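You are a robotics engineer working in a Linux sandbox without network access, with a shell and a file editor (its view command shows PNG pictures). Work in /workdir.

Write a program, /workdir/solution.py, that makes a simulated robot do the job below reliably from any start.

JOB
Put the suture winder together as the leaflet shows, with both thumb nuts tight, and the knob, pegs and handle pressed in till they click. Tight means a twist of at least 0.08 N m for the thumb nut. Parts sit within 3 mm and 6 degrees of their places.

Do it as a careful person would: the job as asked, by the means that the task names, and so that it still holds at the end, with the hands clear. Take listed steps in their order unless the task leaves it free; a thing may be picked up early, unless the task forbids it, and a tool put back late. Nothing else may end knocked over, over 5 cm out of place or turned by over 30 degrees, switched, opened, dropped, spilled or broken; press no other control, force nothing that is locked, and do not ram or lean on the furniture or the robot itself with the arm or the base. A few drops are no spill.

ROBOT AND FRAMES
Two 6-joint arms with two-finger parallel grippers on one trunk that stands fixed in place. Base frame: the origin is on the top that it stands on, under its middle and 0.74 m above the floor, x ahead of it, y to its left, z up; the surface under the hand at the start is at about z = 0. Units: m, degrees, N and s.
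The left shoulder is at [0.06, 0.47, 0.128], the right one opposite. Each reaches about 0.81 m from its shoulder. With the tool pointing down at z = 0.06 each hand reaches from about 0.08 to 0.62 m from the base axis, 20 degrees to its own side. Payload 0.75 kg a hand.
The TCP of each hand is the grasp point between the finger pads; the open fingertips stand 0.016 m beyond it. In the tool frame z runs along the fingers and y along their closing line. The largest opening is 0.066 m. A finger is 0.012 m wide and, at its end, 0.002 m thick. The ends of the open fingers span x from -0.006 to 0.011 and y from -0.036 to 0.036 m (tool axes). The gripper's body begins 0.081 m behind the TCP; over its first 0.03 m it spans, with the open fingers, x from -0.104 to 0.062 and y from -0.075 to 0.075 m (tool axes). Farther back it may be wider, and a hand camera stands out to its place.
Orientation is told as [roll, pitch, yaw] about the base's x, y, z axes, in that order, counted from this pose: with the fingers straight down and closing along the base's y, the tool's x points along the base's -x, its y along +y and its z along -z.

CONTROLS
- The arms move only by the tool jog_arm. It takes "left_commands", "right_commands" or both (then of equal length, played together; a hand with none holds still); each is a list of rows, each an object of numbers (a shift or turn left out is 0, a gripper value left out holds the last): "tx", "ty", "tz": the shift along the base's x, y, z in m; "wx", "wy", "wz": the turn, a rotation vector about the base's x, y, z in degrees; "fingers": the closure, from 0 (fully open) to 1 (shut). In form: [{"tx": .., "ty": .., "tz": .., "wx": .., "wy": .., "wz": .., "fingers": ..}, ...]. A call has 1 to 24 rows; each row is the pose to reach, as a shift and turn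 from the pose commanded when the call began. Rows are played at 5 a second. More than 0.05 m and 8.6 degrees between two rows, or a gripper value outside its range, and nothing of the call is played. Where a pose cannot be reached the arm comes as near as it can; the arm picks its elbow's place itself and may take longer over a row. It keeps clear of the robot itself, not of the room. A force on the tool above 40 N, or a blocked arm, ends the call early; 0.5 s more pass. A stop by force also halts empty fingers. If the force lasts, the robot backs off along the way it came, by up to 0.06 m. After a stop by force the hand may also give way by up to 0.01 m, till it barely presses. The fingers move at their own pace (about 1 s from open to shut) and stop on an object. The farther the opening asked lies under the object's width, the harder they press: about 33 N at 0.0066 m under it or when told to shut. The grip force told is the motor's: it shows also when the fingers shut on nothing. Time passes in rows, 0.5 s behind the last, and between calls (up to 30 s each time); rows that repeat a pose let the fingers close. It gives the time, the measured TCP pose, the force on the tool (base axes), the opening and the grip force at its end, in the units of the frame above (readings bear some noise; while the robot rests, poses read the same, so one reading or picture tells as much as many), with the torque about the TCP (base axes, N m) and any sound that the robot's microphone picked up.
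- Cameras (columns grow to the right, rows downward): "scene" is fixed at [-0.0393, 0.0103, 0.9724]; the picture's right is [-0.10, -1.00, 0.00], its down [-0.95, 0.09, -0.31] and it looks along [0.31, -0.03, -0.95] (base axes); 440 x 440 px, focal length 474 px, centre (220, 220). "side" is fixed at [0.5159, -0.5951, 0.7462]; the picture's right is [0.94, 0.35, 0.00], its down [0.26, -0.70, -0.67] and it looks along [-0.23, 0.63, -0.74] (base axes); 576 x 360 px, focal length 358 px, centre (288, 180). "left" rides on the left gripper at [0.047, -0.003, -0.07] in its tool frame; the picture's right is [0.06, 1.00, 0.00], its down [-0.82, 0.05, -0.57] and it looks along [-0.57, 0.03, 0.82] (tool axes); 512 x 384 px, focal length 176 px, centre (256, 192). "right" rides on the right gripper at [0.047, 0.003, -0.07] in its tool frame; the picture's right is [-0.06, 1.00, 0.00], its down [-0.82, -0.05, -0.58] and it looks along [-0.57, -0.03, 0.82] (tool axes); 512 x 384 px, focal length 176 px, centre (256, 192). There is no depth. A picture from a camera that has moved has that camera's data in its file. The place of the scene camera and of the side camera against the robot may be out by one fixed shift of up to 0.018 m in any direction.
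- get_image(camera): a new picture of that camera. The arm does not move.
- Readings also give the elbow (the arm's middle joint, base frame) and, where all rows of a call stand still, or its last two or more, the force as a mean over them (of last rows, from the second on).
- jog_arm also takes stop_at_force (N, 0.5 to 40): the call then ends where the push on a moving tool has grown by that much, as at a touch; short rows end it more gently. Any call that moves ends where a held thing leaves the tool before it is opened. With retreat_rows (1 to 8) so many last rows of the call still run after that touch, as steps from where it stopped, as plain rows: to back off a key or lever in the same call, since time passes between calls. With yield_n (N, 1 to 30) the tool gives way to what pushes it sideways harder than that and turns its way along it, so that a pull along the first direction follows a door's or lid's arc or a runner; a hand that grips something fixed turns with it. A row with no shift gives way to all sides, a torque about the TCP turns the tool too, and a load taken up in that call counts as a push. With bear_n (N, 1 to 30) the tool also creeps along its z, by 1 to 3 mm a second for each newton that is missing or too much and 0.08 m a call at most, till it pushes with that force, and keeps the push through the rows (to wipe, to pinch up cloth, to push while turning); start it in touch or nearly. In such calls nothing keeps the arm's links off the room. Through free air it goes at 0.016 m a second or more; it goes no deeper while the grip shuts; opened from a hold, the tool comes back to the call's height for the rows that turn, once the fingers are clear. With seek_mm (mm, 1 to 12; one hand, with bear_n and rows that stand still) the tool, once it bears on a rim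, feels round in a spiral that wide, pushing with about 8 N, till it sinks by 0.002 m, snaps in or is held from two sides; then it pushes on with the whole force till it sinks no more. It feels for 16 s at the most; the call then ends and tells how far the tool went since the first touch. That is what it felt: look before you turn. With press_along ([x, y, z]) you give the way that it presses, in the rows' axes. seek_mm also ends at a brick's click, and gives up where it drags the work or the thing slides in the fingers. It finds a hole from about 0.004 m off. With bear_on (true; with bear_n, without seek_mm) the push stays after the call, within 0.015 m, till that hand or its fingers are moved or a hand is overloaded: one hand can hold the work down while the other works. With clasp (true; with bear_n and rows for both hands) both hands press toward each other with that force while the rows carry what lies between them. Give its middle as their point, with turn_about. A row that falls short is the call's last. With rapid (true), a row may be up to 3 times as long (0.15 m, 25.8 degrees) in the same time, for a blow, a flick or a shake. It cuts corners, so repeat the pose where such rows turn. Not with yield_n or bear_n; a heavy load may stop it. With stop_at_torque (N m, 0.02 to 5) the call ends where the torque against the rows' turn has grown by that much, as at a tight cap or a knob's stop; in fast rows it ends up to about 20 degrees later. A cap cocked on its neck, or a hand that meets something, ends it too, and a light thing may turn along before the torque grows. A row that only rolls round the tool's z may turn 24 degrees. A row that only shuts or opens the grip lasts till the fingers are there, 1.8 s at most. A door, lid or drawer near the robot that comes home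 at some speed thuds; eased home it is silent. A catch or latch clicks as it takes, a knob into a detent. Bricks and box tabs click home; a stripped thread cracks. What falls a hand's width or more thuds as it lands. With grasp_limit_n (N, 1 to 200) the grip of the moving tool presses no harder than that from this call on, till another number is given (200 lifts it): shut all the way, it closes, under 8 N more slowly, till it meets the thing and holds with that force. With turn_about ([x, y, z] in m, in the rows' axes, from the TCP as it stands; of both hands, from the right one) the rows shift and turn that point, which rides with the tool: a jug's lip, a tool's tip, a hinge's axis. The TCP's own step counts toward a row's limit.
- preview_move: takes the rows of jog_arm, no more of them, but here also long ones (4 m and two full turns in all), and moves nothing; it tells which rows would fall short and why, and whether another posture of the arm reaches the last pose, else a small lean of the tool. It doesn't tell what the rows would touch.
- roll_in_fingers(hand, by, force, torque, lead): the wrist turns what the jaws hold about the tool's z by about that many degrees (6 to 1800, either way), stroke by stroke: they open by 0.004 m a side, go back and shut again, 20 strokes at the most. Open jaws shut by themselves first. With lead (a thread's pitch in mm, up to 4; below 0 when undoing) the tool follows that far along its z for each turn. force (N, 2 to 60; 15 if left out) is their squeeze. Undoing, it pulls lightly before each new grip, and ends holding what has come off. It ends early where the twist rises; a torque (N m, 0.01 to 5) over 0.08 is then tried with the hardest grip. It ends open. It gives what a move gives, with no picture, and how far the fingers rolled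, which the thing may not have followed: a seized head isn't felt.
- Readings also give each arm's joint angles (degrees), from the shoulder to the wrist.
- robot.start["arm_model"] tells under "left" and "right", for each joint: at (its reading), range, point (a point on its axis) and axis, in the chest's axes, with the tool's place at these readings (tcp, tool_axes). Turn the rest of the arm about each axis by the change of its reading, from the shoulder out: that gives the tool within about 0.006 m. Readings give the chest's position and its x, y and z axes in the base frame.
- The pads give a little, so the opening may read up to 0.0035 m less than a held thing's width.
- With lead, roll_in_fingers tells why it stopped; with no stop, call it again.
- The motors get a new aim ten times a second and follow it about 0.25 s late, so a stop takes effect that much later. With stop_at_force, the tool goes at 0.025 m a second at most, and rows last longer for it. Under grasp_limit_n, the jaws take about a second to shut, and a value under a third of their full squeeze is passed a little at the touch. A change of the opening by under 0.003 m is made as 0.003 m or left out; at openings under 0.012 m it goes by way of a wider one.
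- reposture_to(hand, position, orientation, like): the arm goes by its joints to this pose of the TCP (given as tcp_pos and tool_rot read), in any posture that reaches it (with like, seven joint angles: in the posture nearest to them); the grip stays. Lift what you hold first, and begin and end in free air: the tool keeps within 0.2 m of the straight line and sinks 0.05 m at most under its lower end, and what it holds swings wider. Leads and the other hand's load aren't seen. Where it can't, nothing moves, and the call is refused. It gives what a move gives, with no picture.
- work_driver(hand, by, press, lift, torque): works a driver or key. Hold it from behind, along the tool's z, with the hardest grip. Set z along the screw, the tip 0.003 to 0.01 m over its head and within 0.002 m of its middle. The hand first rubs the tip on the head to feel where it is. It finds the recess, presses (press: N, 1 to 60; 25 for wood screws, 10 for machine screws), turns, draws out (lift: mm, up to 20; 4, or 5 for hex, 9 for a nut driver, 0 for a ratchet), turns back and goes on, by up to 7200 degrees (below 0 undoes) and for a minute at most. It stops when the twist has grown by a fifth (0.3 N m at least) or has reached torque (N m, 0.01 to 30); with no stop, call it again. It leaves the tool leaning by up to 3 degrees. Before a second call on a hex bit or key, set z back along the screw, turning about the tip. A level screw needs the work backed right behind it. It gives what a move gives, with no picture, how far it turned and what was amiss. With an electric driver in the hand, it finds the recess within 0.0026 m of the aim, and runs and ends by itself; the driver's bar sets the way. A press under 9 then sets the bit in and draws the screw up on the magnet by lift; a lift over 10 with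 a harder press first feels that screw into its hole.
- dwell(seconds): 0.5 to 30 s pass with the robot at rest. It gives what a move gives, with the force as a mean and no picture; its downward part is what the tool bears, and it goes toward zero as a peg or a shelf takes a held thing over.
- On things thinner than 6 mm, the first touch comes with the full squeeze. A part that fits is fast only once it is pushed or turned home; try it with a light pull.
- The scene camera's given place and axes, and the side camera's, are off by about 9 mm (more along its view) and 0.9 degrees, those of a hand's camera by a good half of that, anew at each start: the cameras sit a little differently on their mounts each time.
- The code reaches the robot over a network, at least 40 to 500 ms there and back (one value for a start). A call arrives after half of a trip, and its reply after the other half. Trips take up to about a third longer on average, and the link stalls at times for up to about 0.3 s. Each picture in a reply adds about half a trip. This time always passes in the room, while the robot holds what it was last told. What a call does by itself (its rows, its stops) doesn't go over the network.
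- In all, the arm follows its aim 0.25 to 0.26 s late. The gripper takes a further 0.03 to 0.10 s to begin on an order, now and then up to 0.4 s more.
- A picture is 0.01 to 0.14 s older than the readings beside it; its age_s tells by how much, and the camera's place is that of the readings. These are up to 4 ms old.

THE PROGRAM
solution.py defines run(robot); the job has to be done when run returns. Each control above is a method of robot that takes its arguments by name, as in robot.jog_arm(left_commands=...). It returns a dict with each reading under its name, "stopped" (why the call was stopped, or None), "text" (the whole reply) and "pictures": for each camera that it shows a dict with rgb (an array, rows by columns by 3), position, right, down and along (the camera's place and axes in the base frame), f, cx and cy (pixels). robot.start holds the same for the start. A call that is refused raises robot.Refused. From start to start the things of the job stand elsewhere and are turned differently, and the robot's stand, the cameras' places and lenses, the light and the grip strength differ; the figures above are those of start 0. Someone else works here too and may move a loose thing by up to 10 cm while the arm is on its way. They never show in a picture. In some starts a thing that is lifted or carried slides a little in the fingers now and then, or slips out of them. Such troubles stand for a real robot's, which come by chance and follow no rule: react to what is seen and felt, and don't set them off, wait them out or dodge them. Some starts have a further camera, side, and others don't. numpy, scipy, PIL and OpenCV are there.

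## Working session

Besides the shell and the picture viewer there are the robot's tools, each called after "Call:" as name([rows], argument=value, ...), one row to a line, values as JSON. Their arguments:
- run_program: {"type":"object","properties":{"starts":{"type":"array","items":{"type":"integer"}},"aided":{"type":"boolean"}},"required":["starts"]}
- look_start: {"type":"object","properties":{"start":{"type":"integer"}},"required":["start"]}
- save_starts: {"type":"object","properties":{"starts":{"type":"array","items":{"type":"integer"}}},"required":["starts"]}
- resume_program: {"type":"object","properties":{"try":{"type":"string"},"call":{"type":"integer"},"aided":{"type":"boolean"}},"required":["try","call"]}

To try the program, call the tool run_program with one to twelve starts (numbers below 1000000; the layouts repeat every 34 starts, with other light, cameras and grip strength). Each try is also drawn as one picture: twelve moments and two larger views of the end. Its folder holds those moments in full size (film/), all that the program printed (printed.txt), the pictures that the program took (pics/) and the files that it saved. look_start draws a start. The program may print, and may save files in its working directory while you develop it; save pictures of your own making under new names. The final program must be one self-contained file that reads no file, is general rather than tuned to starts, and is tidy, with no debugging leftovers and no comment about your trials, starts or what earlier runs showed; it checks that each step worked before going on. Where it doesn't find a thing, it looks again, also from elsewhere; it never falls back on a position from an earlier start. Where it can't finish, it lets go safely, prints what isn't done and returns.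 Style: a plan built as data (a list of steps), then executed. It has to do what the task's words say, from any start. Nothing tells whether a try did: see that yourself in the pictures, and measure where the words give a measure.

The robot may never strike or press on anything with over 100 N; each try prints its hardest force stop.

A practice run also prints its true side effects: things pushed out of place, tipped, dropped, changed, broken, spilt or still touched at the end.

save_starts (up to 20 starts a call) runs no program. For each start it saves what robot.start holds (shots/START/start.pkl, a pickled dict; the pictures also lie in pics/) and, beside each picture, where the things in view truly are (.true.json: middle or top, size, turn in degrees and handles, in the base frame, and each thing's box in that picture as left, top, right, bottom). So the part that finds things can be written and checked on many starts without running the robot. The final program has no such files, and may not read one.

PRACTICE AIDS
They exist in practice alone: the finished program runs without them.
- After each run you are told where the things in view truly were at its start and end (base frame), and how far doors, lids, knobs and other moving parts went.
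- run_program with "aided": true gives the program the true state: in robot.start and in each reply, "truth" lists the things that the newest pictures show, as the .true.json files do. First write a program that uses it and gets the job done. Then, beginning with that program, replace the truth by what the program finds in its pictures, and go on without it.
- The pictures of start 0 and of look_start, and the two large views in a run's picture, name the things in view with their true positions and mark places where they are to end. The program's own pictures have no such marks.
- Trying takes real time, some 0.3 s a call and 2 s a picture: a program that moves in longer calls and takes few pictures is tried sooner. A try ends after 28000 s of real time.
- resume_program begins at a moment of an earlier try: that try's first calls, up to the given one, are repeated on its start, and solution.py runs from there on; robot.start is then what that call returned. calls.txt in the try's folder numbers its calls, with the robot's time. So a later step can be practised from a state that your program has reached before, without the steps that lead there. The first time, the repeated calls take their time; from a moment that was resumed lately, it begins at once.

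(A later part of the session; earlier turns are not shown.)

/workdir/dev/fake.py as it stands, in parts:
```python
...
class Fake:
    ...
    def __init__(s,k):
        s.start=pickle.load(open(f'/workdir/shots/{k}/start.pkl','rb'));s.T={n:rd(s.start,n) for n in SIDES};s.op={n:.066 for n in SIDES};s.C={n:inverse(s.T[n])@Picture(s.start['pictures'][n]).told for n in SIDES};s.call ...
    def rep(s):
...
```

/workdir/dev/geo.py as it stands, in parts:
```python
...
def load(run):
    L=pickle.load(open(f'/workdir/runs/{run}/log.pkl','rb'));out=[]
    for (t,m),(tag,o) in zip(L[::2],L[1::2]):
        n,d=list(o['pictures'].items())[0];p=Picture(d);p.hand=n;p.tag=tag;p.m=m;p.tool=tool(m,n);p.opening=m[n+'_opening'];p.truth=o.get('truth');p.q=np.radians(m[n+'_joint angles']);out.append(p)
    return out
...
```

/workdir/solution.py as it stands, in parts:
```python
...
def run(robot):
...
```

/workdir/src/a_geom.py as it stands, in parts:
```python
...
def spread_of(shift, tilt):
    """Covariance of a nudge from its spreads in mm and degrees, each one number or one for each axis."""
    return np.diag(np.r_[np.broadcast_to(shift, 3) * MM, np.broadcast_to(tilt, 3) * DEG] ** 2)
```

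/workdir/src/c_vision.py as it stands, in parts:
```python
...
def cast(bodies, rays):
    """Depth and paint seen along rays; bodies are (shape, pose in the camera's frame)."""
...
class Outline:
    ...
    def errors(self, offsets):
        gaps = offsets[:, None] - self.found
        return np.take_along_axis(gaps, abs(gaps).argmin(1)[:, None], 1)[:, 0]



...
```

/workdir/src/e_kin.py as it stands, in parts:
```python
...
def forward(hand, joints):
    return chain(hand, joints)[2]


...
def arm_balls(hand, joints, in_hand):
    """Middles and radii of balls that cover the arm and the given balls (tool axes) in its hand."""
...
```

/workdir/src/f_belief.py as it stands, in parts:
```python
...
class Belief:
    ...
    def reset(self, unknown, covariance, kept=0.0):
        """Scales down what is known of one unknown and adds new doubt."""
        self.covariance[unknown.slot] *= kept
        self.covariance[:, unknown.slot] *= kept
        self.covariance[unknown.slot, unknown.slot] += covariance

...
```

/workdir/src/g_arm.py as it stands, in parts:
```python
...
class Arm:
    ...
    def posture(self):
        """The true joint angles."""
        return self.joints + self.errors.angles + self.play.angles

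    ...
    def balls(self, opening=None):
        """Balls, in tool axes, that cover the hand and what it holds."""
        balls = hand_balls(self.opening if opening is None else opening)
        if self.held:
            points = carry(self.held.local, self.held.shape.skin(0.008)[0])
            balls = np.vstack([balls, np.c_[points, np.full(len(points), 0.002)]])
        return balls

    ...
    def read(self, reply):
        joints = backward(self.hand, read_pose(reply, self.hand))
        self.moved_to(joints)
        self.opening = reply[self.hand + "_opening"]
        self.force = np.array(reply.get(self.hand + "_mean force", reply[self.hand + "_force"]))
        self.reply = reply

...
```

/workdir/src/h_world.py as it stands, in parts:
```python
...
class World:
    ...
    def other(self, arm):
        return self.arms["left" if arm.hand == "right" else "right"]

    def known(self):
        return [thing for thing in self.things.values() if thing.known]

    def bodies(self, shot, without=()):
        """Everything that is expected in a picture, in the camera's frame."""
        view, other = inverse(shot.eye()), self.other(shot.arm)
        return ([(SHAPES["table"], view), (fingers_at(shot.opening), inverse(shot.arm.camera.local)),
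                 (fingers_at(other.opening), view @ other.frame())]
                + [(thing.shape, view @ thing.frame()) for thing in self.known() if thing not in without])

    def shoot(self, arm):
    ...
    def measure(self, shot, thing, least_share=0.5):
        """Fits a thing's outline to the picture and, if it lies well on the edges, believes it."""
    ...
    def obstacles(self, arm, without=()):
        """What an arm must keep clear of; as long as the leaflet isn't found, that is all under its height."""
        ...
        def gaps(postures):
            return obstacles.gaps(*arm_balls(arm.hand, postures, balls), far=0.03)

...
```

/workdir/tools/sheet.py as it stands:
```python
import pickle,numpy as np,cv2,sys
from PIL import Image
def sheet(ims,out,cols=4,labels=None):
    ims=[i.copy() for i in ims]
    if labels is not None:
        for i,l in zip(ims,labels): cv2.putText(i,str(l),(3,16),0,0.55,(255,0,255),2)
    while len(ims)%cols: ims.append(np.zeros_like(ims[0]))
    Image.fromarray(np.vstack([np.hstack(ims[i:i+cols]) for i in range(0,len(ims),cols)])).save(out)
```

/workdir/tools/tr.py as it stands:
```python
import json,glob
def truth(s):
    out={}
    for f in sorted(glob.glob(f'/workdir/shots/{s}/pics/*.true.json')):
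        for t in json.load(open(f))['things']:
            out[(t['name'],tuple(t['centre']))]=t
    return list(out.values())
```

Call:
run_program(starts=[2,5,9,10,12,15,22,26], aided=true)

```text
start 2: the program ran to its end; ended at 156 s after 78 calls; force stops 0; side effects: none; picture: runs/011_start2/film.png
truly, at the start (base frame, m): winder base middle [0.314, -0.003, 0.04], turned -86.0 degrees; yellow line reel middle [0.328, 0.254, 0.055], turned -48.0 degrees; reel axle middle [0.237, 0.275, 0.022], turned -168.0 degrees; guide roller middle [0.155, 0.317, 0.01], turned 47.0 degrees; winding wheel middle [0.374, -0.419, 0.014], turned -110.0 degrees; crank wheel middle [0.063, -0.12, 0.014], turned -155.0 degrees; axle knob middle [0.242, 0.201, 0.022], turned -177.0 degrees; thumb nut middle [0.129, -0.252, 0.006], turned 11.0 degrees; thumb nut middle [0.581, -0.297, 0.006], turned -111.0 degrees; winding peg middle [0.41, -0.215, 0.038], turned -92.0 degrees; winding peg middle [0.408, -0.26, 0.038], turned -92.0 degrees; crank handle middle [0.218, -0.219, 0.008], turned -113.0 degrees; spool rest middle [0.288, 0.252, 0.017], turned -87.0 degrees; leaflet middle [0.532, 0.105, 0.133], turned -91.0 degrees; peg block middle [0.408, -0.26, 0.009], turned -92.0 degrees
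truly, at the end (base frame, m): winder base middle [0.314, -0.003, 0.04], turned -86.0 degrees; yellow line reel middle [0.328, 0.254, 0.055], turned -48.0 degrees; reel axle middle [0.237, 0.275, 0.022], turned -168.0 degrees; guide roller middle [0.155, 0.317, 0.01], turned 47.0 degrees; winding wheel middle [0.374, -0.419, 0.014], turned -110.0 degrees; crank wheel middle [0.063, -0.12, 0.014], turned -155.0 degrees; axle knob middle [0.242, 0.201, 0.022], turned -177.0 degrees; thumb nut middle [0.129, -0.252, 0.006], turned 11.0 degrees; thumb nut middle [0.581, -0.297, 0.006], turned -111.0 degrees; winding peg middle [0.41, -0.215, 0.038], turned -92.0 degrees; winding peg middle [0.408, -0.26, 0.038], turned -92.0 degrees; crank handle middle [0.218, -0.219, 0.008], turned -113.0 degrees; spool rest middle [0.288, 0.252, 0.017], turned -87.0 degrees; peg block middle [0.408, -0.26, 0.009], turned -92.0 degrees
left [(1, 0.8), (1, 0.77), (1, 0.78), (1, 0.82), ('reel', 0.63), ('axle', None), ('knob', 0.57), ('roller', None)] [-1.21 -0.1  -0.08  1.75 -1.88  1.6 ]
right [(1, 0.77), (1, 0.86), (1, 0.85), (1, 0.85), ('block', 0.86), ('winding', 0.77), ('crank w', 0.72), ('first n', 0.72), ('second ', 0.91), ('handle', None), ('first p', 0.81)] [-1.17 -0.37  0.35  2.88 -0.08 -1.04]

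start 5: the program ran to its end; ended at 124 s after 76 calls; force stops 0; side effects: none; picture: runs/011_start5/film.png
truly, at the start (base frame, m): winder base middle [0.255, -0.032, 0.04], turned 102.0 degrees; yellow line reel middle [0.286, 0.266, 0.055], turned -33.0 degrees; reel axle middle [0.193, 0.262, 0.022], turned -153.0 degrees; guide roller middle [0.406, 0.091, 0.01], turned 26.0 degrees; winding wheel middle [0.448, -0.04, 0.014], turned -171.0 degrees; crank wheel middle [0.428, -0.44, 0.014], turned -161.0 degrees; axle knob middle [0.218, 0.192, 0.022], turned -162.0 degrees; thumb nut middle [0.157, -0.249, 0.006], turned 17.0 degrees; thumb nut middle [0.573, -0.257, 0.006], turned 37.0 degrees; winding peg middle [0.429, -0.26, 0.038], turned -70.0 degrees; crank handle middle [0.268, -0.295, 0.008], turned -64.0 degrees; spool rest middle [0.248, 0.254, 0.017], turned -72.0 degrees; peg block middle [0.444, -0.303, 0.009], turned -70.0 degrees; leaflet middle [0.632, -0.015, 0.133], turned -90.0 degrees
truly, at the end (base frame, m): winder base middle [0.255, -0.032, 0.04], turned 102.0 degrees; yellow line reel middle [0.286, 0.266, 0.055], turned -33.0 degrees; reel axle middle [0.193, 0.262, 0.022], turned -153.0 degrees; guide roller middle [0.406, 0.091, 0.01], turned 26.0 degrees; winding wheel middle [0.448, -0.04, 0.014], turned -171.0 degrees; crank wheel middle [0.428, -0.44, 0.014], turned -161.0 degrees; axle knob middle [0.218, 0.192, 0.022], turned -162.0 degrees; thumb nut middle [0.157, -0.249, 0.006], turned 17.0 degrees; thumb nut middle [0.573, -0.257, 0.006], turned 37.0 degrees; winding peg middle [0.429, -0.26, 0.038], turned -70.0 degrees; crank handle middle [0.268, -0.295, 0.008], turned -64.0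 degrees; spool rest middle [0.248, 0.254, 0.017], turned -72.0 degrees; peg block middle [0.444, -0.303, 0.009], turned -70.0 degrees
left [(1, 0.79), (1, 0.83), (1, 0.73), (1, 0.82), ('reel', 0.53), ('axle', 0.6), ('knob', 0.83), ('roller', 0.84)] [-1.18 -0.08  0.13  2.39 -0.78 -3.04]
right [(1, 0.77), (1, 0.8), (1, 0.72), (1, 0.82), ('block', 0.91), ('winding', 1.0), ('crank w', 0.63), ('first n', 0.64), ('second ', 0.95), ('handle', 0.69), ('first p', 0.84)] [ 0.75  0.81 -0.56 -2.62  0.75  0.94]

start 9: the program crashed; ended at 115 s after 62 calls; force stops 0; side effects: none; picture: runs/011_start9/film.png
truly, at the start (base frame, m): winder base middle [0.31, 0.021, 0.04], turned -11.0 degrees; yellow line reel middle [0.431, 0.291, 0.055], turned -73.0 degrees; reel axle middle [0.356, 0.348, 0.022], turned 167.0 degrees; guide roller middle [0.112, 0.085, 0.01], turned 49.0 degrees; winding wheel middle [0.396, -0.191, 0.014], turned 148.0 degrees; crank wheel middle [0.398, -0.405, 0.014], turned 94.0 degrees; axle knob middle [0.33, 0.278, 0.022], turned 158.0 degrees; thumb nut middle [0.193, -0.17, 0.006], turned -1.0 degrees; thumb nut middle [0.287, -0.131, 0.006], turned 35.0 degrees; winding peg middle [0.267, -0.23, 0.038], turned -105.0 degrees; winding peg middle [0.255, -0.274, 0.038], turned -105.0 degrees; crank handle middle [0.032, -0.163, 0.008], turned 119.0 degrees; peg block middle [0.255, -0.274, 0.009], turned -105.0 degrees; spool rest middle [0.394, 0.306, 0.017], turned -112.0 degrees; leaflet middle [0.629, -0.021, 0.133], turned -89.0 degrees
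truly, at the end (base frame, m): winder base middle [0.31, 0.021, 0.04], turned -11.0 degrees; yellow line reel middle [0.431, 0.291, 0.055], turned -73.0 degrees; reel axle middle [0.356, 0.348, 0.022], turned 167.0 degrees; guide roller middle [0.112, 0.085, 0.01], turned 49.0 degrees; winding wheel middle [0.396, -0.191, 0.014], turned 148.0 degrees; crank wheel middle [0.398, -0.405, 0.014], turned 94.0 degrees; axle knob middle [0.33, 0.278, 0.022], turned 158.0 degrees; thumb nut middle [0.193, -0.17, 0.006], turned -1.0 degrees; thumb nut middle [0.287, -0.131, 0.006], turned 35.0 degrees; winding peg middle [0.267, -0.23, 0.038], turned -105.0 degrees; winding peg middle [0.255, -0.274, 0.038], turned -105.0 degrees; crank handle middle [0.032, -0.163, 0.008], turned 119.0 degrees; peg block middle [0.255, -0.274, 0.009], turned -105.0 degrees; spool rest middle [0.394, 0.306, 0.017], turned -112.0 degrees
left [(1, 0.83), (1, 0.73), (1, 0.81), (1, 0.69), ('reel', 0.52), ('axle', 0.67), ('knob', 0.67), ('roller', 0.89)] [-0.9   0.54 -0.66  3.57  1.63 -1.43]
Traceback (most recent call last):
  File "solution.py", line 28, in run
    w.travel(a,q);sh=pic(a,n);r=w.measure(sh,t);e.append((n[:7],r and round(r.share,2)))
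    ~~~~~~~~^^^^^
  File "/workdir/src/h_world.py", line 114, in travel
    raise Trouble(f"there is no free way for the {arm.hand} arm")
<run_path>.Trouble: there is no free way for the right arm

start 10: the program crashed; ended at 39 s after 28 calls; force stops 0; side effects: none; picture: runs/011_start10/film.png
truly, at the start (base frame, m): winder base middle [0.274, 0.014, 0.04], turned -77.0 degrees; yellow line reel middle [0.0, -0.22, 0.055], turned 123.0 degrees; reel axle middle [0.086, -0.255, 0.022], turned 3.0 degrees; guide roller middle [0.286, -0.249, 0.01], turned -129.0 degrees; winding wheel middle [-0.022, 0.322, 0.014], turned 101.0 degrees; crank wheel middle [0.148, 0.313, 0.014], turned -32.0 degrees; axle knob middle [0.093, -0.181, 0.022], turned -6.0 degrees; thumb nut middle [-0.01, 0.191, 0.006], turned -175.0 degrees; thumb nut middle [-0.246, 0.353, 0.006], turned 87.0 degrees; crank handle middle [0.007, 0.124, 0.008], turned 4.0 degrees; peg block middle [0.11, 0.174, 0.009], turned 101.0 degrees; spool rest middle [0.039, -0.224, 0.017], turned 84.0 degrees
truly, at the end (base frame, m): winder base middle [0.274, 0.014, 0.04], turned -77.0 degrees; yellow line reel middle [0.0, -0.22, 0.055], turned 123.0 degrees; reel axle middle [0.086, -0.255, 0.022], turned 3.0 degrees; guide roller middle [0.286, -0.249, 0.01], turned -129.0 degrees; winding wheel middle [-0.022, 0.322, 0.014], turned 101.0 degrees; crank wheel middle [0.148, 0.313, 0.014], turned -32.0 degrees; axle knob middle [0.093, -0.181, 0.022], turned -6.0 degrees; thumb nut middle [-0.01, 0.191, 0.006], turned -175.0 degrees; thumb nut middle [-0.246, 0.353, 0.006], turned 87.0 degrees; crank handle middle [0.007, 0.124, 0.008], turned 4.0 degrees
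none left -90
none left 0
none left 170
none left 60
Traceback (most recent call last):
  File "solution.py", line 28, in run
    w.travel(a,q);sh=pic(a,n);r=w.measure(sh,t);e.append((n[:7],r and round(r.share,2)))
    ~~~~~~~~^^^^^
  File "/workdir/src/h_world.py", line 114, in travel
    raise Trouble(f"there is no free way for the {arm.hand} arm")
<run_path>.Trouble: there is no free way for the left arm

start 12: the program ran to its end; ended at 123 s after 76 calls; force stops 0; side effects: none; picture: runs/011_start12/film.png
truly, at the start (base frame, m): winder base middle [0.422, 0.057, 0.04], turned 90.0 degrees; yellow line reel middle [0.444, 0.34, 0.055], turned -61.0 degrees; reel axle middle [0.36, 0.381, 0.022], turned 179.0 degrees; guide roller middle [0.195, 0.094, 0.01], turned -179.0 degrees; winding wheel middle [0.455, -0.18, 0.014], turned 104.0 degrees; crank wheel middle [0.5, -0.339, 0.014], turned 76.0 degrees; axle knob middle [0.348, 0.307, 0.022], turned 170.0 degrees; thumb nut middle [0.111, -0.16, 0.006], turned -12.0 degrees; thumb nut middle [0.218, -0.157, 0.006], turned 162.0 degrees; winding peg middle [0.329, -0.144, 0.038], turned -89.0 degrees; winding peg middle [0.329, -0.189, 0.038], turned -89.0 degrees; crank handle middle [0.273, 0.002, 0.008], turned -26.0 degrees; peg block middle [0.329, -0.189, 0.009], turned -89.0 degrees; spool rest middle [0.404, 0.347, 0.017], turned -100.0 degrees; leaflet middle [0.63, 0.036, 0.133], turned -89.0 degrees
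truly, at the end (base frame, m): winder base middle [0.422, 0.057, 0.04], turned 90.0 degrees; yellow line reel middle [0.444, 0.34, 0.055], turned -61.0 degrees; reel axle middle [0.36, 0.381, 0.022], turned 179.0 degrees; guide roller middle [0.195, 0.094, 0.01], turned -179.0 degrees; winding wheel middle [0.455, -0.18, 0.014], turned 104.0 degrees; crank wheel middle [0.5, -0.339, 0.014], turned 76.0 degrees; axle knob middle [0.348, 0.307, 0.022], turned 170.0 degrees; thumb nut middle [0.111, -0.16, 0.006], turned -12.0 degrees; thumb nut middle [0.218, -0.157, 0.006], turned 162.0 degrees; winding peg middle [0.329, -0.144, 0.038], turned -89.0 degrees; winding peg middle [0.329, -0.189, 0.038], turned -89.0 degrees; crank handle middle [0.273, 0.002, 0.008], turned -26.0 degrees; spool rest middle [0.404, 0.347, 0.017], turned -100.0 degrees; peg block middle [0.329, -0.189, 0.009], turned -89.0 degrees
left [(1, 0.83), (1, 0.88), (1, 0.83), (1, 0.82), ('reel', 0.67), ('axle', 0.84), ('knob', 0.86), ('roller', 0.85), ('handle', 0.66)] [ 0.04 -0.01  0.08  0.29 -0.14  1.07]
right [(1, 0.77), (1, 0.79), (1, 0.81), (1, 0.77), ('block', 0.62), ('winding', 0.93), ('crank w', 0.61), ('first n', 0.73), ('second ', 0.84), ('first p', 0.73)] [-1.01  0.13 -0.11  2.1   0.81 -1.45]

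start 15: the program crashed; ended at 13 s after 9 calls; force stops 0; side effects: none; picture: runs/011_start15/film.png
truly, at the start (base frame, m): winder base middle [0.356, 0.032, 0.04], turned 165.0 degrees; yellow line reel middle [0.46, 0.31, 0.055], turned -47.0 degrees; reel axle middle [0.369, 0.329, 0.022], turned -167.0 degrees; guide roller middle [0.141, -0.029, 0.01], turned -57.0 degrees; winding wheel middle [0.544, -0.322, 0.014], turned -28.0 degrees; crank wheel middle [0.433, -0.361, 0.014], turned 97.0 degrees; axle knob middle [0.375, 0.255, 0.022], turned -176.0 degrees; thumb nut middle [0.355, -0.423, 0.006], turned 173.0 degrees; thumb nut middle [0.123, -0.143, 0.006], turned 160.0 degrees; winding peg middle [0.36, -0.136, 0.038], turned -115.0 degrees; winding peg middle [0.341, -0.176, 0.038], turned -115.0 degrees; crank handle middle [0.453, -0.225, 0.008], turned 149.0 degrees; peg block middle [0.341, -0.176, 0.009], turned -115.0 degrees; spool rest middle [0.42, 0.307, 0.017], turned -86.0 degrees; leaflet middle [0.632, -0.015, 0.133], turned -90.0 degrees
truly, at the end (base frame, m): winder base middle [0.356, 0.032, 0.04], turned 165.0 degrees; yellow line reel middle [0.46, 0.31, 0.055], turned -47.0 degrees; reel axle middle [0.369, 0.329, 0.022], turned -167.0 degrees; guide roller middle [0.141, -0.029, 0.01], turned -57.0 degrees; winding wheel middle [0.544, -0.322, 0.014], turned -28.0 degrees; crank wheel middle [0.433, -0.361, 0.014], turned 97.0 degrees; axle knob middle [0.375, 0.255, 0.022], turned -176.0 degrees; thumb nut middle [0.355, -0.423, 0.006], turned 173.0 degrees; thumb nut middle [0.123, -0.143, 0.006], turned 160.0 degrees; winding peg middle [0.36, -0.136, 0.038], turned -115.0 degrees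; winding peg middle [0.341, -0.176, 0.038], turned -115.0 degrees; crank handle middle [0.453, -0.225, 0.008], turned 149.0 degrees; peg block middle [0.341, -0.176, 0.009], turned -115.0 degrees
Traceback (most recent call last):
  File "solution.py", line 15, in run
    w.travel(a,q);pic(a,'survey')
    ~~~~~~~~^^^^^
  File "/workdir/src/h_world.py", line 115, in travel
    arm.follow(way, 0.03 if arm.held else 0.045, opening)
    ~~~~~~~~~~^^^^^^^^^^^^^^^^^^^^^^^^^^^^^^^^^^^^^^^^^^^
  File "/workdir/src/g_arm.py", line 133, in follow
    raise Trouble(f"the {self.hand} arm was stopped: {self.reply['stopped']}")
<run_path>.Trouble: the left arm was stopped: stopped in row 6 (left hand): the arm was blocked; the commanded pose is now the measured one

start 22: the program crashed; ended at 125 s after 61 calls; force stops 0; side effects: none; picture: runs/011_start22/film.png
truly, at the start (base frame, m): winder base middle [0.35, -0.005, 0.04], turned -82.0 degrees; yellow line reel middle [0.419, 0.325, 0.055], turned -45.0 degrees; reel axle middle [0.327, 0.342, 0.022], turned -165.0 degrees; guide roller middle [0.117, 0.148, 0.01], turned 5.0 degrees; winding wheel middle [0.393, -0.246, 0.014], turned 179.0 degrees; crank wheel middle [0.518, -0.374, 0.014], turned 141.0 degrees; axle knob middle [0.335, 0.268, 0.022], turned -174.0 degrees; thumb nut middle [0.463, -0.203, 0.006], turned -100.0 degrees; thumb nut middle [0.331, -0.43, 0.006], turned -66.0 degrees; winding peg middle [0.251, -0.252, 0.038], turned -53.0 degrees; winding peg middle [0.278, -0.288, 0.038], turned -53.0 degrees; crank handle middle [0.153, -0.165, 0.008], turned -136.0 degrees; spool rest middle [0.379, 0.321, 0.017], turned -84.0 degrees; peg block middle [0.278, -0.288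, 0.009], turned -53.0 degrees; leaflet middle [0.631, 0.027, 0.133], turned -90.0 degrees
truly, at the end (base frame, m): winder base middle [0.35, -0.005, 0.04], turned -82.0 degrees; yellow line reel middle [0.419, 0.325, 0.055], turned -45.0 degrees; reel axle middle [0.327, 0.342, 0.022], turned -165.0 degrees; guide roller middle [0.117, 0.148, 0.01], turned 5.0 degrees; winding wheel middle [0.393, -0.246, 0.014], turned 179.0 degrees; crank wheel middle [0.518, -0.374, 0.014], turned 141.0 degrees; axle knob middle [0.335, 0.268, 0.022], turned -174.0 degrees; thumb nut middle [0.463, -0.203, 0.006], turned -100.0 degrees; thumb nut middle [0.331, -0.43, 0.006], turned -66.0 degrees; winding peg middle [0.251, -0.252, 0.038], turned -53.0 degrees; winding peg middle [0.278, -0.288, 0.038], turned -53.0 degrees; crank handle middle [0.153, -0.165, 0.008], turned -136.0 degrees; peg block middle [0.278, -0.288, 0.009], turned -53.0 degrees; spool rest middle [0.379, 0.321, 0.017], turned -84.0 degrees; leaflet middle [0.631, 0.027, 0.133], turned -90.0 degrees
left [(1, 0.81), (1, 0.79), (1, 0.77), (1, 0.9), ('reel', 0.66), ('axle', 0.72), ('knob', 0.85), ('roller', 0.87)] [-0.6   0.4  -0.41  2.29  0.84  2.44]
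Traceback (most recent call last):
  File "solution.py", line 28, in run
    w.travel(a,q);sh=pic(a,n);r=w.measure(sh,t);e.append((n[:7],r and round(r.share,2)))
    ~~~~~~~~^^^^^
  File "/workdir/src/h_world.py", line 114, in travel
    raise Trouble(f"there is no free way for the {arm.hand} arm")
<run_path>.Trouble: there is no free way for the right arm

start 26: the program ran to its end; ended at 124 s after 76 calls; force stops 0; side effects: none; picture: runs/011_start26/film.png
truly, at the start (base frame, m): winder base middle [0.412, -0.048, 0.04], turned 86.0 degrees; yellow line reel middle [0.422, 0.292, 0.055], turned -86.0 degrees; reel axle middle [0.363, 0.365, 0.022], turned 154.0 degrees; guide roller middle [0.235, -0.052, 0.01], turned -63.0 degrees; winding wheel middle [0.235, -0.202, 0.014], turned 154.0 degrees; crank wheel middle [0.442, -0.479, 0.014], turned 33.0 degrees; axle knob middle [0.321, 0.303, 0.022], turned 145.0 degrees; thumb nut middle [0.429, -0.251, 0.006], turned -91.0 degrees; thumb nut middle [0.551, -0.266, 0.006], turned -145.0 degrees; winding peg middle [0.339, -0.244, 0.038], turned -73.0 degrees; winding peg middle [0.353, -0.287, 0.038], turned -73.0 degrees; crank handle middle [0.174, -0.035, 0.008], turned -53.0 degrees; peg block middle [0.353, -0.287, 0.009], turned -73.0 degrees; spool rest middle [0.389, 0.315, 0.017], turned -125.0 degrees; leaflet middle [0.632, -0.015, 0.133], turned -90.0 degrees
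truly, at the end (base frame, m): winder base middle [0.412, -0.048, 0.04], turned 86.0 degrees; yellow line reel middle [0.422, 0.292, 0.055], turned -86.0 degrees; reel axle middle [0.363, 0.365, 0.022], turned 154.0 degrees; guide roller middle [0.235, -0.052, 0.01], turned -63.0 degrees; winding wheel middle [0.235, -0.202, 0.014], turned 154.0 degrees; crank wheel middle [0.442, -0.479, 0.014], turned 33.0 degrees; axle knob middle [0.321, 0.303, 0.022], turned 145.0 degrees; thumb nut middle [0.429, -0.251, 0.006], turned -91.0 degrees; thumb nut middle [0.551, -0.266, 0.006], turned -145.0 degrees; winding peg middle [0.339, -0.244, 0.038], turned -73.0 degrees; winding peg middle [0.353, -0.287, 0.038], turned -73.0 degrees; crank handle middle [0.174, -0.035, 0.008], turned -53.0 degrees; peg block middle [0.353, -0.287, 0.009], turned -73.0 degrees; spool rest middle [0.389, 0.315, 0.017], turned -125.0 degrees
left [(1, 0.83), (1, 0.86), (1, 0.79), (1, 0.8), ('reel', 0.6), ('axle', 0.5), ('knob', 0.84)] [-1.81  0.19  0.1   4.54 -0.45 -2.12]
right [(1, 0.79), (1, 0.78), (1, 0.78), (1, 0.75), ('block', 0.76), ('roller', 0.77), ('winding', 0.96), ('crank w', None), ('first n', 0.71), ('second ', 0.73), ('handle', None), ('first p', 0.84)] [-0.66 -0.59  0.73  2.31 -0.57  0.92]
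```

```bash
cd /workdir; cut -c1-400 runs/011_start15/calls.txt | tail -5; ls runs/011_start15 runs/011_start15/film
```

```text
5 8.1 s jog_arm
6 8.2 s get_image
7 10.3 s jog_arm
8 10.5 s get_image
9 12.4 s jog_arm
runs/011_start15:
calls.txt
film
film.png
pics
printed.txt
solution.py

runs/011_start15/film:
00_0s.png
01_0s.png
02_6s.png
03_6s.png
04_6s.png
05_6s.png
06_12s.png
07_12s.png
08_12s.png
09_12s.png
10_13s.png
11_13s.png
```

View /workdir/runs/011_start15/film.png

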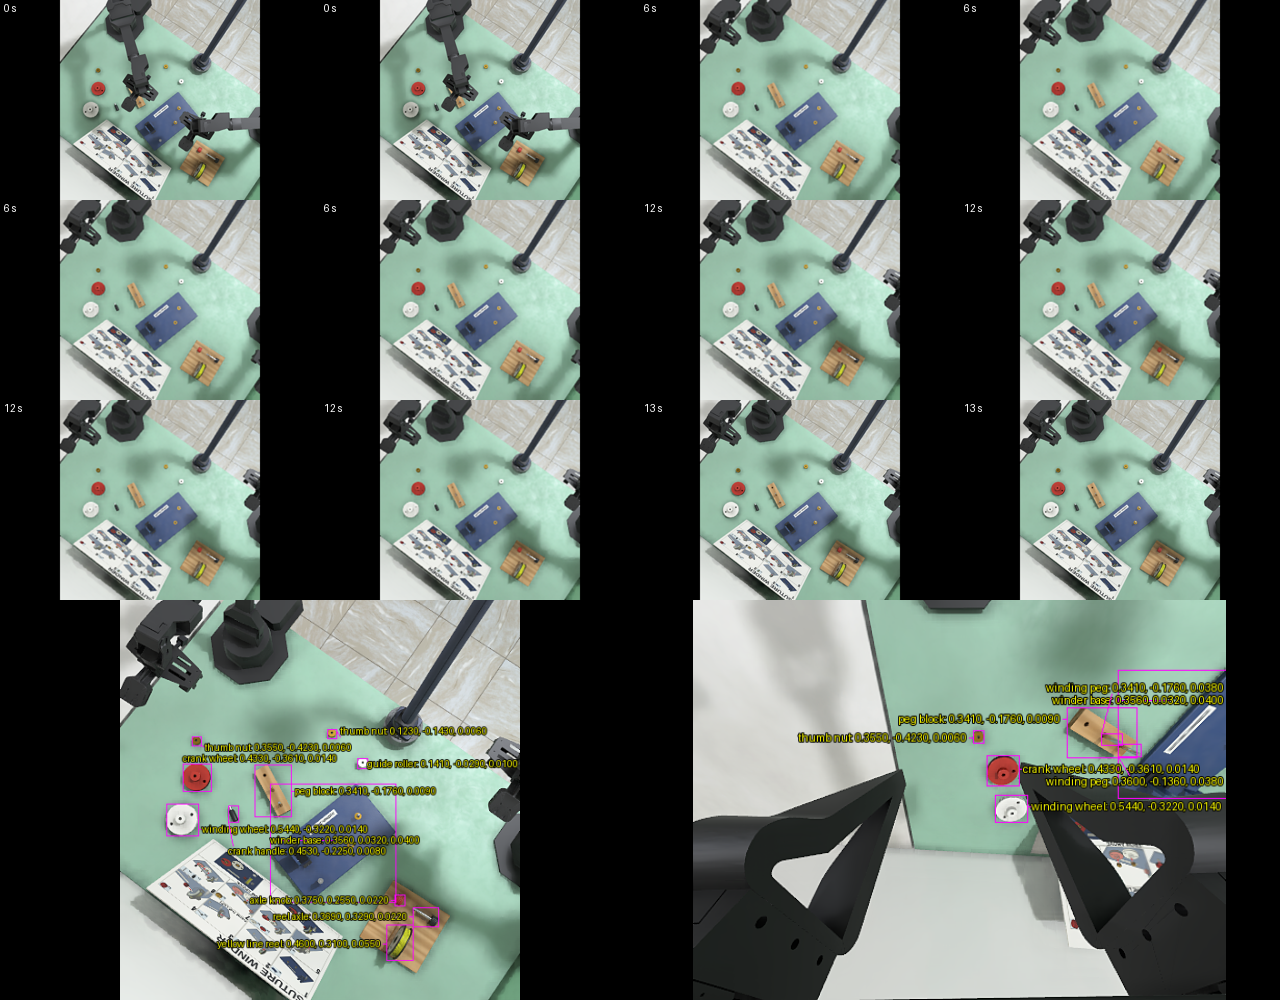

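```bash
cd /workdir; mkdir -p tmp/x_start15; cd tmp/x_start15; python3 - <<'E'
exec(open('/workdir/solution.py').read());exec(open('/workdir/dev/fake.py').read())
oj=Arm.jog;n=[0]
def jog(self,aims,opening=None,**o):
    n[0]+=1
    if n[0] in (4,5): print(self.hand);print(np.c_[np.array(aims)/DEG,forward(self.hand,aims)[:,:3,3]])
    return oj(self,aims,opening,**o)
Arm.jog=jog
t=time.time();f=Fake(15);run(f);print(f.calls,time.time()-t)
E
python3 -c "
import json,glob
for f in sorted(glob.glob('/workdir/runs/011_start15/pics/*.json'))[-6:]: print(f,open(f).read()[:300])"
```

```text
left
[[-12.37   8.66  55.3  -13.35 107.7  -17.1    0.44   0.34   0.35]
 [-18.01   4.95  59.57 -10.93 108.33 -21.9    0.41   0.32   0.36]
 [-23.91   1.05  64.05  -8.38 108.99 -26.94   0.38   0.3    0.36]
 [-30.15  -3.05  68.77  -5.7  109.68 -32.24   0.34   0.29   0.36]
 [-36.76  -7.41  73.79  -2.85 110.42 -37.88   0.3    0.28   0.35]
 [-43.84 -12.07  79.15   0.2  111.21 -43.91   0.26   0.28   0.35]
 [-43.84 -12.07  79.15   0.2  111.21 -43.91   0.26   0.28   0.35]]
left
[[-52.4  -15.19  81.04   0.16 111.48 -52.52   0.22   0.26   0.36]
 [-62.02 -17.18  83.2    0.1  111.7  -62.14   0.18   0.25   0.35]
 [-72.08 -19.25  85.45   0.05 111.92 -72.18   0.13   0.24   0.35]
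 [-82.62 -21.42  87.81  -0.   112.16 -82.71   0.09   0.25   0.35]
 [-93.71 -23.7   90.29  -0.06 112.41 -93.78   0.05   0.26   0.35]
 [-93.71 -23.7   90.29  -0.06 112.41 -93.78   0.05   0.26   0.35]]
left [(1, None), (1, None), (1, None), (1, None), ('reel', None), ('axle', None), ('knob', None)] [0. 0. 0. 0. 0. 0.]
/workdir/runs/011_start15/pics/000_left.json {"position": [0.2745, 0.143, 0.301], "right": [-0.0586, 0.9982, 0.0101], "down": [0.8205, 0.0424, 0.5702], "along": [0.5687, 0.0416, -0.8215], "f": 176.0, "cx": 256.0, "cy": 192.0, "age_s": 0.089}
/workdir/runs/011_start15/pics/000_right.json {"position": [0.2807, -0.1316, 0.3241], "right": [0.0584, 0.9983, -0.0106], "down": [0.8217, -0.0421, 0.5683], "along": [0.5669, -0.0418, -0.8227], "f": 176.0, "cx": 256.0, "cy": 192.0, "age_s": 0.079}
/workdir/runs/011_start15/pics/000_scene.json {"position": [0.455, 0.0463, 1.4593], "right": [-0.5919, 0.806, 0.0], "down": [0.7993, 0.5869, -0.1294], "along": [-0.1043, -0.0766, -0.9916], "f": 604.1, "cx": 220.0, "cy": 220.0, "age_s": 0.072}
/workdir/runs/011_start15/pics/000_side.json {"position": [-0.0033, 0.4563, 0.9502], "right": [-0.8847, -0.4662, 0.0], "down": [-0.3972, 0.7537, -0.5236], "along": [0.2441, -0.4632, -0.852], "f": 494.5, "cx": 288.0, "cy": 180.0, "age_s": 0.099}
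/workdir/runs/011_start15/pics/007_left.json {"position": [0.4201, 0.3723, 0.3956], "right": [-0.0548, 0.9646, -0.2578], "down": [0.7853, 0.201, 0.5855], "along": [0.6166, -0.1705, -0.7686], "f": 176.0, "cx": 256.0, "cy": 192.0, "age_s": 0.081}
/workdir/runs/011_start15/pics/009_left.json {"position": [0.2143, 0.2699, 0.4152], "right": [-0.0652, 0.9978, -0.0099], "down": [0.8105, 0.0587, 0.5827], "along": [0.582, 0.03, -0.8126], "f": 176.0, "cx": 256.0, "cy": 192.0, "age_s": 0.103}Traceback (most recent call last):
  File "<stdin>", line 8, in <module>
  File "<string>", line 28, in run
  File "/workdir/src/h_world.py", line 114, in travel
    raise Trouble(f"there is no free way for the {arm.hand} arm")
Trouble: there is no free way for the right arm
```

```bash
cd /workdir/tmp/x_start15; python3 - <<'E'
exec(open('/workdir/solution.py').read());exec(open('/workdir/dev/fake.py').read())
ot=World.travel
def tr(self,arm,goal,opening=None):
    try: ot(self,arm,goal,opening)
    except Trouble:
        ob=self.obstacles(arm);way=np.linspace(arm.posture(),goal,20)
        print(np.c_[way/DEG,forward(arm.hand,way)[:,:3,3],1000*ob.gaps(*arm_balls(arm.hand,way,arm.balls()),far=.03)]);raise
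World.travel=tr
t=time.time();f=Fake(15);run(f);print(f.calls,time.time()-t)
E
```

```text
left [(1, None), (1, None), (1, None), (1, None), ('reel', None), ('axle', None), ('knob', None)] [0. 0. 0. 0. 0. 0.]
[[ 67.96  10.08  89.33 -17.01  53.57 134.95   0.29  -0.02   0.19  30.  ]
 [ 67.17  10.44  89.87 -16.89  54.44 135.15   0.3   -0.03   0.18  30.  ]
 [ 66.37  10.79  90.41 -16.77  55.31 135.35   0.3   -0.04   0.18  30.  ]
 [ 65.58  11.15  90.96 -16.65  56.18 135.54   0.3   -0.05   0.17  30.  ]
 [ 64.78  11.5   91.5  -16.52  57.05 135.74   0.31  -0.06   0.16  30.  ]
 [ 63.99  11.86  92.05 -16.4   57.92 135.94   0.31  -0.06   0.15  30.  ]
 [ 63.19  12.21  92.59 -16.28  58.79 136.13   0.31  -0.07   0.15  30.  ]
 [ 62.4   12.57  93.13 -16.16  59.66 136.33   0.32  -0.08   0.14  30.  ]
 [ 61.6   12.92  93.68 -16.04  60.53 136.53   0.32  -0.09   0.13  30.  ]
 [ 60.81  13.27  94.22 -15.91  61.4  136.72   0.32  -0.1    0.13  30.  ]
 [ 60.02  13.63  94.76 -15.79  62.26 136.92   0.33  -0.11   0.12  30.  ]
 [ 59.22  13.98  95.31 -15.67  63.13 137.12   0.33  -0.11   0.11  30.  ]
 [ 58.43  14.34  95.85 -15.55  64.   137.31   0.33  -0.12   0.11  30.  ]
 [ 57.63  14.69  96.39 -15.43  64.87 137.51   0.33  -0.13   0.1   26.73]
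 [ 56.84  15.05  96.94 -15.3   65.74 137.71   0.33  -0.14   0.1   18.69]
 [ 56.04  15.4   97.48 -15.18  66.61 137.9    0.33  -0.15   0.09  11.41]
 [ 55.25  15.76  98.02 -15.06  67.48 138.1    0.33  -0.16   0.09  10.33]
 [ 54.45  16.11  98.57 -14.94  68.35 138.3    0.33  -0.17   0.08  15.66]
 [ 53.66  16.47  99.11 -14.82  69.22 138.49   0.34  -0.18   0.08  21.58]
 [ 52.87  16.82  99.65 -14.69  70.09 138.69   0.34  -0.19   0.07  23.1 ]]Traceback (most recent call last):
  File "<stdin>", line 9, in <module>
  File "<string>", line 28, in run
  File "<stdin>", line 4, in tr
  File "/workdir/src/h_world.py", line 114, in travel
    raise Trouble(f"there is no free way for the {arm.hand} arm")
Trouble: there is no free way for the right arm
```

```bash
cd /workdir; cat > dev/replay.py <<'E'
# rebuild shots from a survey log
exec(open('/workdir/dev/fake.py').read())
def load_log(path):
    L=pickle.load(open(path,'rb'));f=Fake(0);f.start=L['start'];w=World(f)
    for n,(ang,cam,tm) in L['cal'].items(): a=w.arms[n];a.errors.angles=ang.copy();a.camera.local=cam.copy();w.belief.reset(a.errors,JOINT_ERRORS*.02);w.belief.reset(a.camera,spread_of(.2,.1))
    for n,T in L['frames'].items(): w.things[n].put(None,T,spread_of((.5,.5,.1),(.05,.05,.5)))
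    for a in w.arms.values(): a.joints=PARKED[a.hand]
    return L,w
def reshoot(w,entry):
    tag,hand,joints,opening,rgb,told,f=entry
    data=dict(rgb=rgb,f=f,cx=256,cy=192,position=told[:3,3],right=told[:3,0],down=told[:3,1],along=told[:3,2])
    w.robot.get_image=lambda camera:{'pictures':{camera:data}}
    w.other(w.arms[hand]).joints=PARKED[w.other(w.arms[hand]).hand]
    return w.shoot(w.arms[hand])
E
cat > tmp/paint.py <<'E'
exec(open('/workdir/dev/lib.py').read());exec(open('/workdir/dev/replay.py').read())
names=list(PAINTS);acc={}
for path in sorted(glob.glob('/workdir/runs/0[1-9]*/log.pkl')):
    L,w=load_log(path)
    g=[]
    for e in L['log']:
        sh=reshoot(w,e);p=sh.picture;g.append(sh.arm.gains)
        for t in w.known():
            if e[0]!='survey' and t.kind!='leaflet' and (e[0]==t.name): w.measure(sh,t,.3)
        px=np.mgrid[0:384:1,0:512:1].reshape(2,-1).T[:,::-1][::1]
        step=2 if e[0] in('survey','base') else 1
        px=np.mgrid[0:384:2,0:512:2].reshape(2,-1).T[:,::-1]
        rays=p.rays(px);B=w.bodies(sh);d,pt=cast(B,rays)
        own=np.full(len(px),-1)
        for k,(t,b) in enumerate(zip(w.known(),B[3:])):
            dd,_=cast([b],rays);own[np.isfinite(dd)&(abs(dd-d)<1e-7)]=k
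        lab=(pt+100*(own+1)).reshape(192,256).astype(np.float32)
        K=np.ones((3,3),np.uint8);pure=(cv2.dilate(lab,K)==cv2.erode(lab,K)).ravel()&(d<.5)
        H=hue(p.smooth[px[:,1],px[:,0]])
        for l in np.unique(lab.ravel()[pure]).astype(int):
            m=pure&(lab.ravel()==l);key=(names[l%100],w.known()[l//100-1].kind if l>=100 else '')
            h=H[m];h=h[np.random.default_rng(0).permutation(len(h))[:60]]
            acc.setdefault(key,[]).append(h)
    print(path[-22:],np.min(g,0),np.max(g,0))
acc={k:np.vstack(v) for k,v in acc.items()};pickle.dump(acc,open('/workdir/tmp/paint.pkl','wb'))
for k in sorted(acc):
    h=acc[k];print('%-28s %5d'%(k,len(h)),*[np.percentile(h[:,i],[3,16,50,84,97]) for i in range(3)])
E
python3 tmp/paint.py 2>&1 | grep -v Warn
```

```text
Traceback (most recent call last):
  File "/workdir/tmp/paint.py", line 4, in <module>
    L,w=load_log(path)
        ~~~~~~~~^^^^^^
  File "<string>", line 4, in load_log
TypeError: tuple indices must be integers or slices, not str
```

```bash
cd /workdir; sed -i "s#runs/0\[1-9\]\*/log.pkl#runs/011*/log.pkl#" tmp/paint.py; python3 tmp/paint.py 2>&1 | grep -v Warn
```

```text
  dd,_=cast([b],rays);own[np.isfinite(dd)&(abs(dd-d)<1e-7)]=k
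ns/011_start12/log.pkl [0.74 0.77 0.74] [0.99 1.02 1.03]
uns/011_start2/log.pkl [0.88 0.94 0.9 ] [1.13 1.17 1.17]
ns/011_start26/log.pkl [0.69 0.77 0.77] [1.03 1.11 1.13]
uns/011_start5/log.pkl [0.82 0.87 0.87] [1.24 1.23 1.22]
('black', 'axle')              994 [3.24 3.5  3.78 4.18 4.61] [-0.16 -0.09 -0.04  0.08  0.18] [-0.39 -0.23 -0.12 -0.06 -0.04]
('black', 'base')              756 [3.13 3.55 3.84 4.08 4.44] [-0.15 -0.08 -0.05 -0.03 -0.01] [-0.11 -0.08 -0.05  0.01  0.12]
('black', 'crank wheel')        62 [3.01 3.08 3.24 3.45 3.55] [-0.18 -0.04  0.11  0.22  0.41] [-0.25 -0.21 -0.17 -0.14 -0.1 ]
('black', 'handle')           1298 [3.5  3.73 3.98 4.47 4.88] [-0.22 -0.15 -0.08 -0.04 -0.02] [-0.2  -0.15 -0.09 -0.06 -0.04]
('black', 'reel')              871 [3.16 3.37 3.68 4.05 4.43] [-0.23 -0.11 -0.04  0.05  0.18] [-0.95 -0.55 -0.28 -0.12 -0.06]
('blue', 'base')              5399 [3.94 4.25 4.42 4.52 4.73] [-0.28 -0.22 -0.19 -0.15 -0.1 ] [-0.    0.15  0.22  0.25  0.28]
('brass', 'base')              115 [3.27 3.71 4.15 4.41 4.57] [-0.14  0.09  0.21  0.24  0.27] [-1.19 -1.08 -0.95 -0.56  0.16]
('brass', 'nut')              1514 [3.74 4.01 4.3  4.47 4.68] [-0.07 -0.    0.19  0.22  0.24] [-1.36 -1.17 -1.06 -0.88 -0.61]
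('finger', '')                6960 [2.92 3.44 3.73 3.93 4.08] [-0.22 -0.16 -0.1  -0.04 -0.01] [-0.23 -0.19 -0.14 -0.09 -0.05]
('hole', 'base')                 3 [3.49 3.75 4.44 4.69 4.78] [-0.21 -0.21 -0.2  -0.2  -0.2 ] [-0.13 -0.12 -0.11  0.05  0.11]
('hole', 'block')               27 [2.71 3.19 3.39 4.16 4.32] [0.2  0.23 0.25 0.36 0.45] [-0.77 -0.62 -0.52 -0.48 -0.32]
('hole', 'crank wheel')         56 [2.65 2.75 2.9  3.15 3.44] [0.64 0.78 0.95 1.15 1.28] [-0.27 -0.18 -0.14 -0.03 -0.01]
('hole', 'nut')                 58 [3.13 3.23 3.31 3.42 3.5 ] [-0.12 -0.02  0.03  0.06  0.14] [-1.22 -1.18 -1.06 -0.94 -0.7 ]
('hole', 'reel')                79 [2.52 2.64 2.78 2.99 3.14] [-0.5  -0.26 -0.2  -0.1  -0.07] [-0.39 -0.26 -0.21 -0.15 -0.13]
('hole', 'roller')              25 [3.37 3.8  4.45 5.35 5.36] [-0.05 -0.04 -0.    0.06  0.1 ] [-0.4  -0.27 -0.12 -0.1  -0.1 ]
('hole', 'winding wheel')      123 [3.35 3.57 3.99 4.54 4.65] [-0.08 -0.03 -0.01  0.01  0.03] [-0.24 -0.18 -0.13 -0.11 -0.1 ]
('mask', '')                  6960 [3.17 3.45 3.72 4.68 5.26] [-0.32 -0.18 -0.07 -0.03  0.01] [-0.3  -0.2  -0.13 -0.08 -0.01]
('navy', 'base')              3935 [3.37 3.62 3.92 4.29 4.51] [-0.36 -0.32 -0.28 -0.2  -0.12] [0.09 0.2  0.27 0.33 0.39]
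('print', 'reel')             1914 [4.23 4.55 4.81 4.98 5.09] [-0.17 -0.1  -0.06 -0.03  0.01] [-0.25 -0.18 -0.15 -0.09 -0.06]
('red', 'crank wheel')        2354 [3.43 3.96 4.29 4.47 4.68] [0.49 0.69 0.88 1.   1.17] [-0.34 -0.24 -0.19 -0.14 -0.08]
('red', 'knob')               1248 [3.73 3.96 4.32 4.58 4.77] [0.56 0.73 0.86 0.95 1.  ] [-0.45 -0.36 -0.23 -0.16 -0.11]
('ring', 'reel')                 1 [2.47 2.47 2.47 2.47 2.47] [-0.16 -0.16 -0.16 -0.16 -0.16] [-0.16 -0.16 -0.16 -0.16 -0.16]
('steel', 'axle')              553 [4.21 4.57 4.79 5.07 5.37] [-0.19 -0.07 -0.02  0.06  0.2 ] [-0.39 -0.25 -0.13 -0.06 -0.02]
('steel', 'base')              475 [3.45 4.08 4.38 4.81 5.11] [-0.22 -0.18 -0.1  -0.04  0.1 ] [-0.22 -0.13 -0.05  0.09  0.19]
('steel', 'handle')            129 [3.73 4.07 4.53 5.29 5.47] [-0.21 -0.09 -0.04 -0.03 -0.02] [-0.19 -0.11 -0.07 -0.04 -0.02]
('steel', 'peg')              1205 [4.27 4.46 4.65 4.74 4.84] [-0.24 -0.19 -0.07  0.14  0.25] [-0.51 -0.4  -0.24 -0.15 -0.07]
('table', '')                 6960 [4.08 4.72 5.01 5.09 5.17] [-0.32 -0.25 -0.23 -0.2  -0.01] [-0.28 -0.22 -0.2  -0.18 -0.08]
('white', 'base')             3094 [4.66 4.87 5.11 5.31 5.42] [-0.07 -0.05 -0.04 -0.02 -0.01] [-0.13 -0.11 -0.09 -0.07 -0.05]
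('white', 'leaflet')          5213 [3.61 4.32 5.16 5.33 5.38] [-0.16 -0.09 -0.03 -0.01  0.07] [-0.18 -0.12 -0.1  -0.02  0.17]
('white', 'roller')           1234 [4.31 4.73 5.25 5.35 5.38] [-0.14 -0.1  -0.06 -0.02 -0.01] [-0.21 -0.16 -0.1  -0.07 -0.02]
('white', 'winding wheel')    3224 [4.62 4.93 5.23 5.36 5.42] [-0.09 -0.04 -0.03 -0.01 -0.  ] [-0.18 -0.13 -0.11 -0.09 -0.08]
('wood', 'block')             3533 [4.01 4.37 4.75 4.91 5.  ] [0.06 0.14 0.18 0.21 0.24] [-0.52 -0.47 -0.42 -0.38 -0.31]
('wood', 'rest')              3404 [4.   4.3  4.75 4.92 5.01] [0.12 0.16 0.19 0.23 0.27] [-0.52 -0.48 -0.43 -0.39 -0.34]
('yellow', 'reel')             895 [3.53 3.76 4.26 4.67 4.78] [-0.11 -0.07 -0.04 -0.02  0.02] [-1.66 -1.51 -1.35 -1.09 -0.85]
```

```bash
cd /workdir; ls -t tmp | head -60; python3 -c "
import json
print(json.load(open('shots/0/pics/000_scene.true.json')))" | cut -c1-1500
```

```text
paint.pkl
paint.py
x_start15
x_start24
a.png
v.py
k2.py
k1.pkl
k1.py
fr.py
b.png
p2.py
p1.py
b2.pkl
b2.py
bx.pkl
b1.py
fing2.pkl
fing.py
fing.pkl
t.py
m2.png
m1.png
m0.png
{'time_s': 0.0, 'things': [{'name': 'winder base', 'centre': [0.284, 0.02, 0.04], 'size': [0.29, 0.165, 0.08], 'yaw': -157.0, 'tilt': 0, 'foot_top_z': [0.0, 0.08], 'box': [125, 153, 259, 302]}, {'name': 'yellow line reel', 'centre': [0.413, 0.284, 0.055], 'size': [0.089, 0.089, 0.021], 'yaw': -42.0, 'tilt': 90, 'foot_top_z': [0.01, 0.099], 'box': [44, 146, 68, 189]}, {'name': 'reel axle', 'centre': [0.32, 0.295, 0.022], 'size': [0.024, 0.024, 0.069], 'yaw': -162.0, 'tilt': 90, 'foot_top_z': [0.01, 0.034], 'box': [37, 210, 73, 225]}, {'name': 'guide roller', 'centre': [0.21, 0.256, 0.01], 'size': [0.024, 0.024, 0.02], 'yaw': 73.0, 'tilt': 0, 'foot_top_z': [0.0, 0.02], 'box': [69, 260, 83, 274]}, {'name': 'winding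 wheel', 'centre': [0.402, -0.301, 0.014], 'size': [0.082, 0.082, 0.028], 'yaw': -75.0, 'tilt': 0, 'foot_top_z': [0.0, 0.028], 'box': [313, 154, 347, 177]}, {'name': 'crank wheel', 'centre': [0.21, -0.365, 0.014], 'size': [0.072, 0.072, 0.028], 'yaw': -91.0, 'tilt': 0, 'foot_top_z': [0.0, 0.028], 'box': [361, 222, 398, 257]}, {'name': 'axle knob', 'centre': [0.333, 0.221, 0.022], 'size': [0.024, 0.024, 0.018], 'yaw': -171.0, 'tilt': 90, 'foot_top_z': [0.009, 0.035], 'box': [86, 200, 97, 213]}, {'name': 'thumb nut', 'centre': [0.139, -0.276, 0.006], 'size': [0.022, 0.022, 0.012], 'yaw': 112.0, 'tilt': 0, 'foot_top_z': [0.0, 0.012], 'box': [336, 272, 349, 284]}, {'name': 'thumb nut', 'centre': [0.406, -0.205, 0.006], 'size': [0.022, 0.022, 0.012], 'yaw': 65.0, 'tilt': 0,
```

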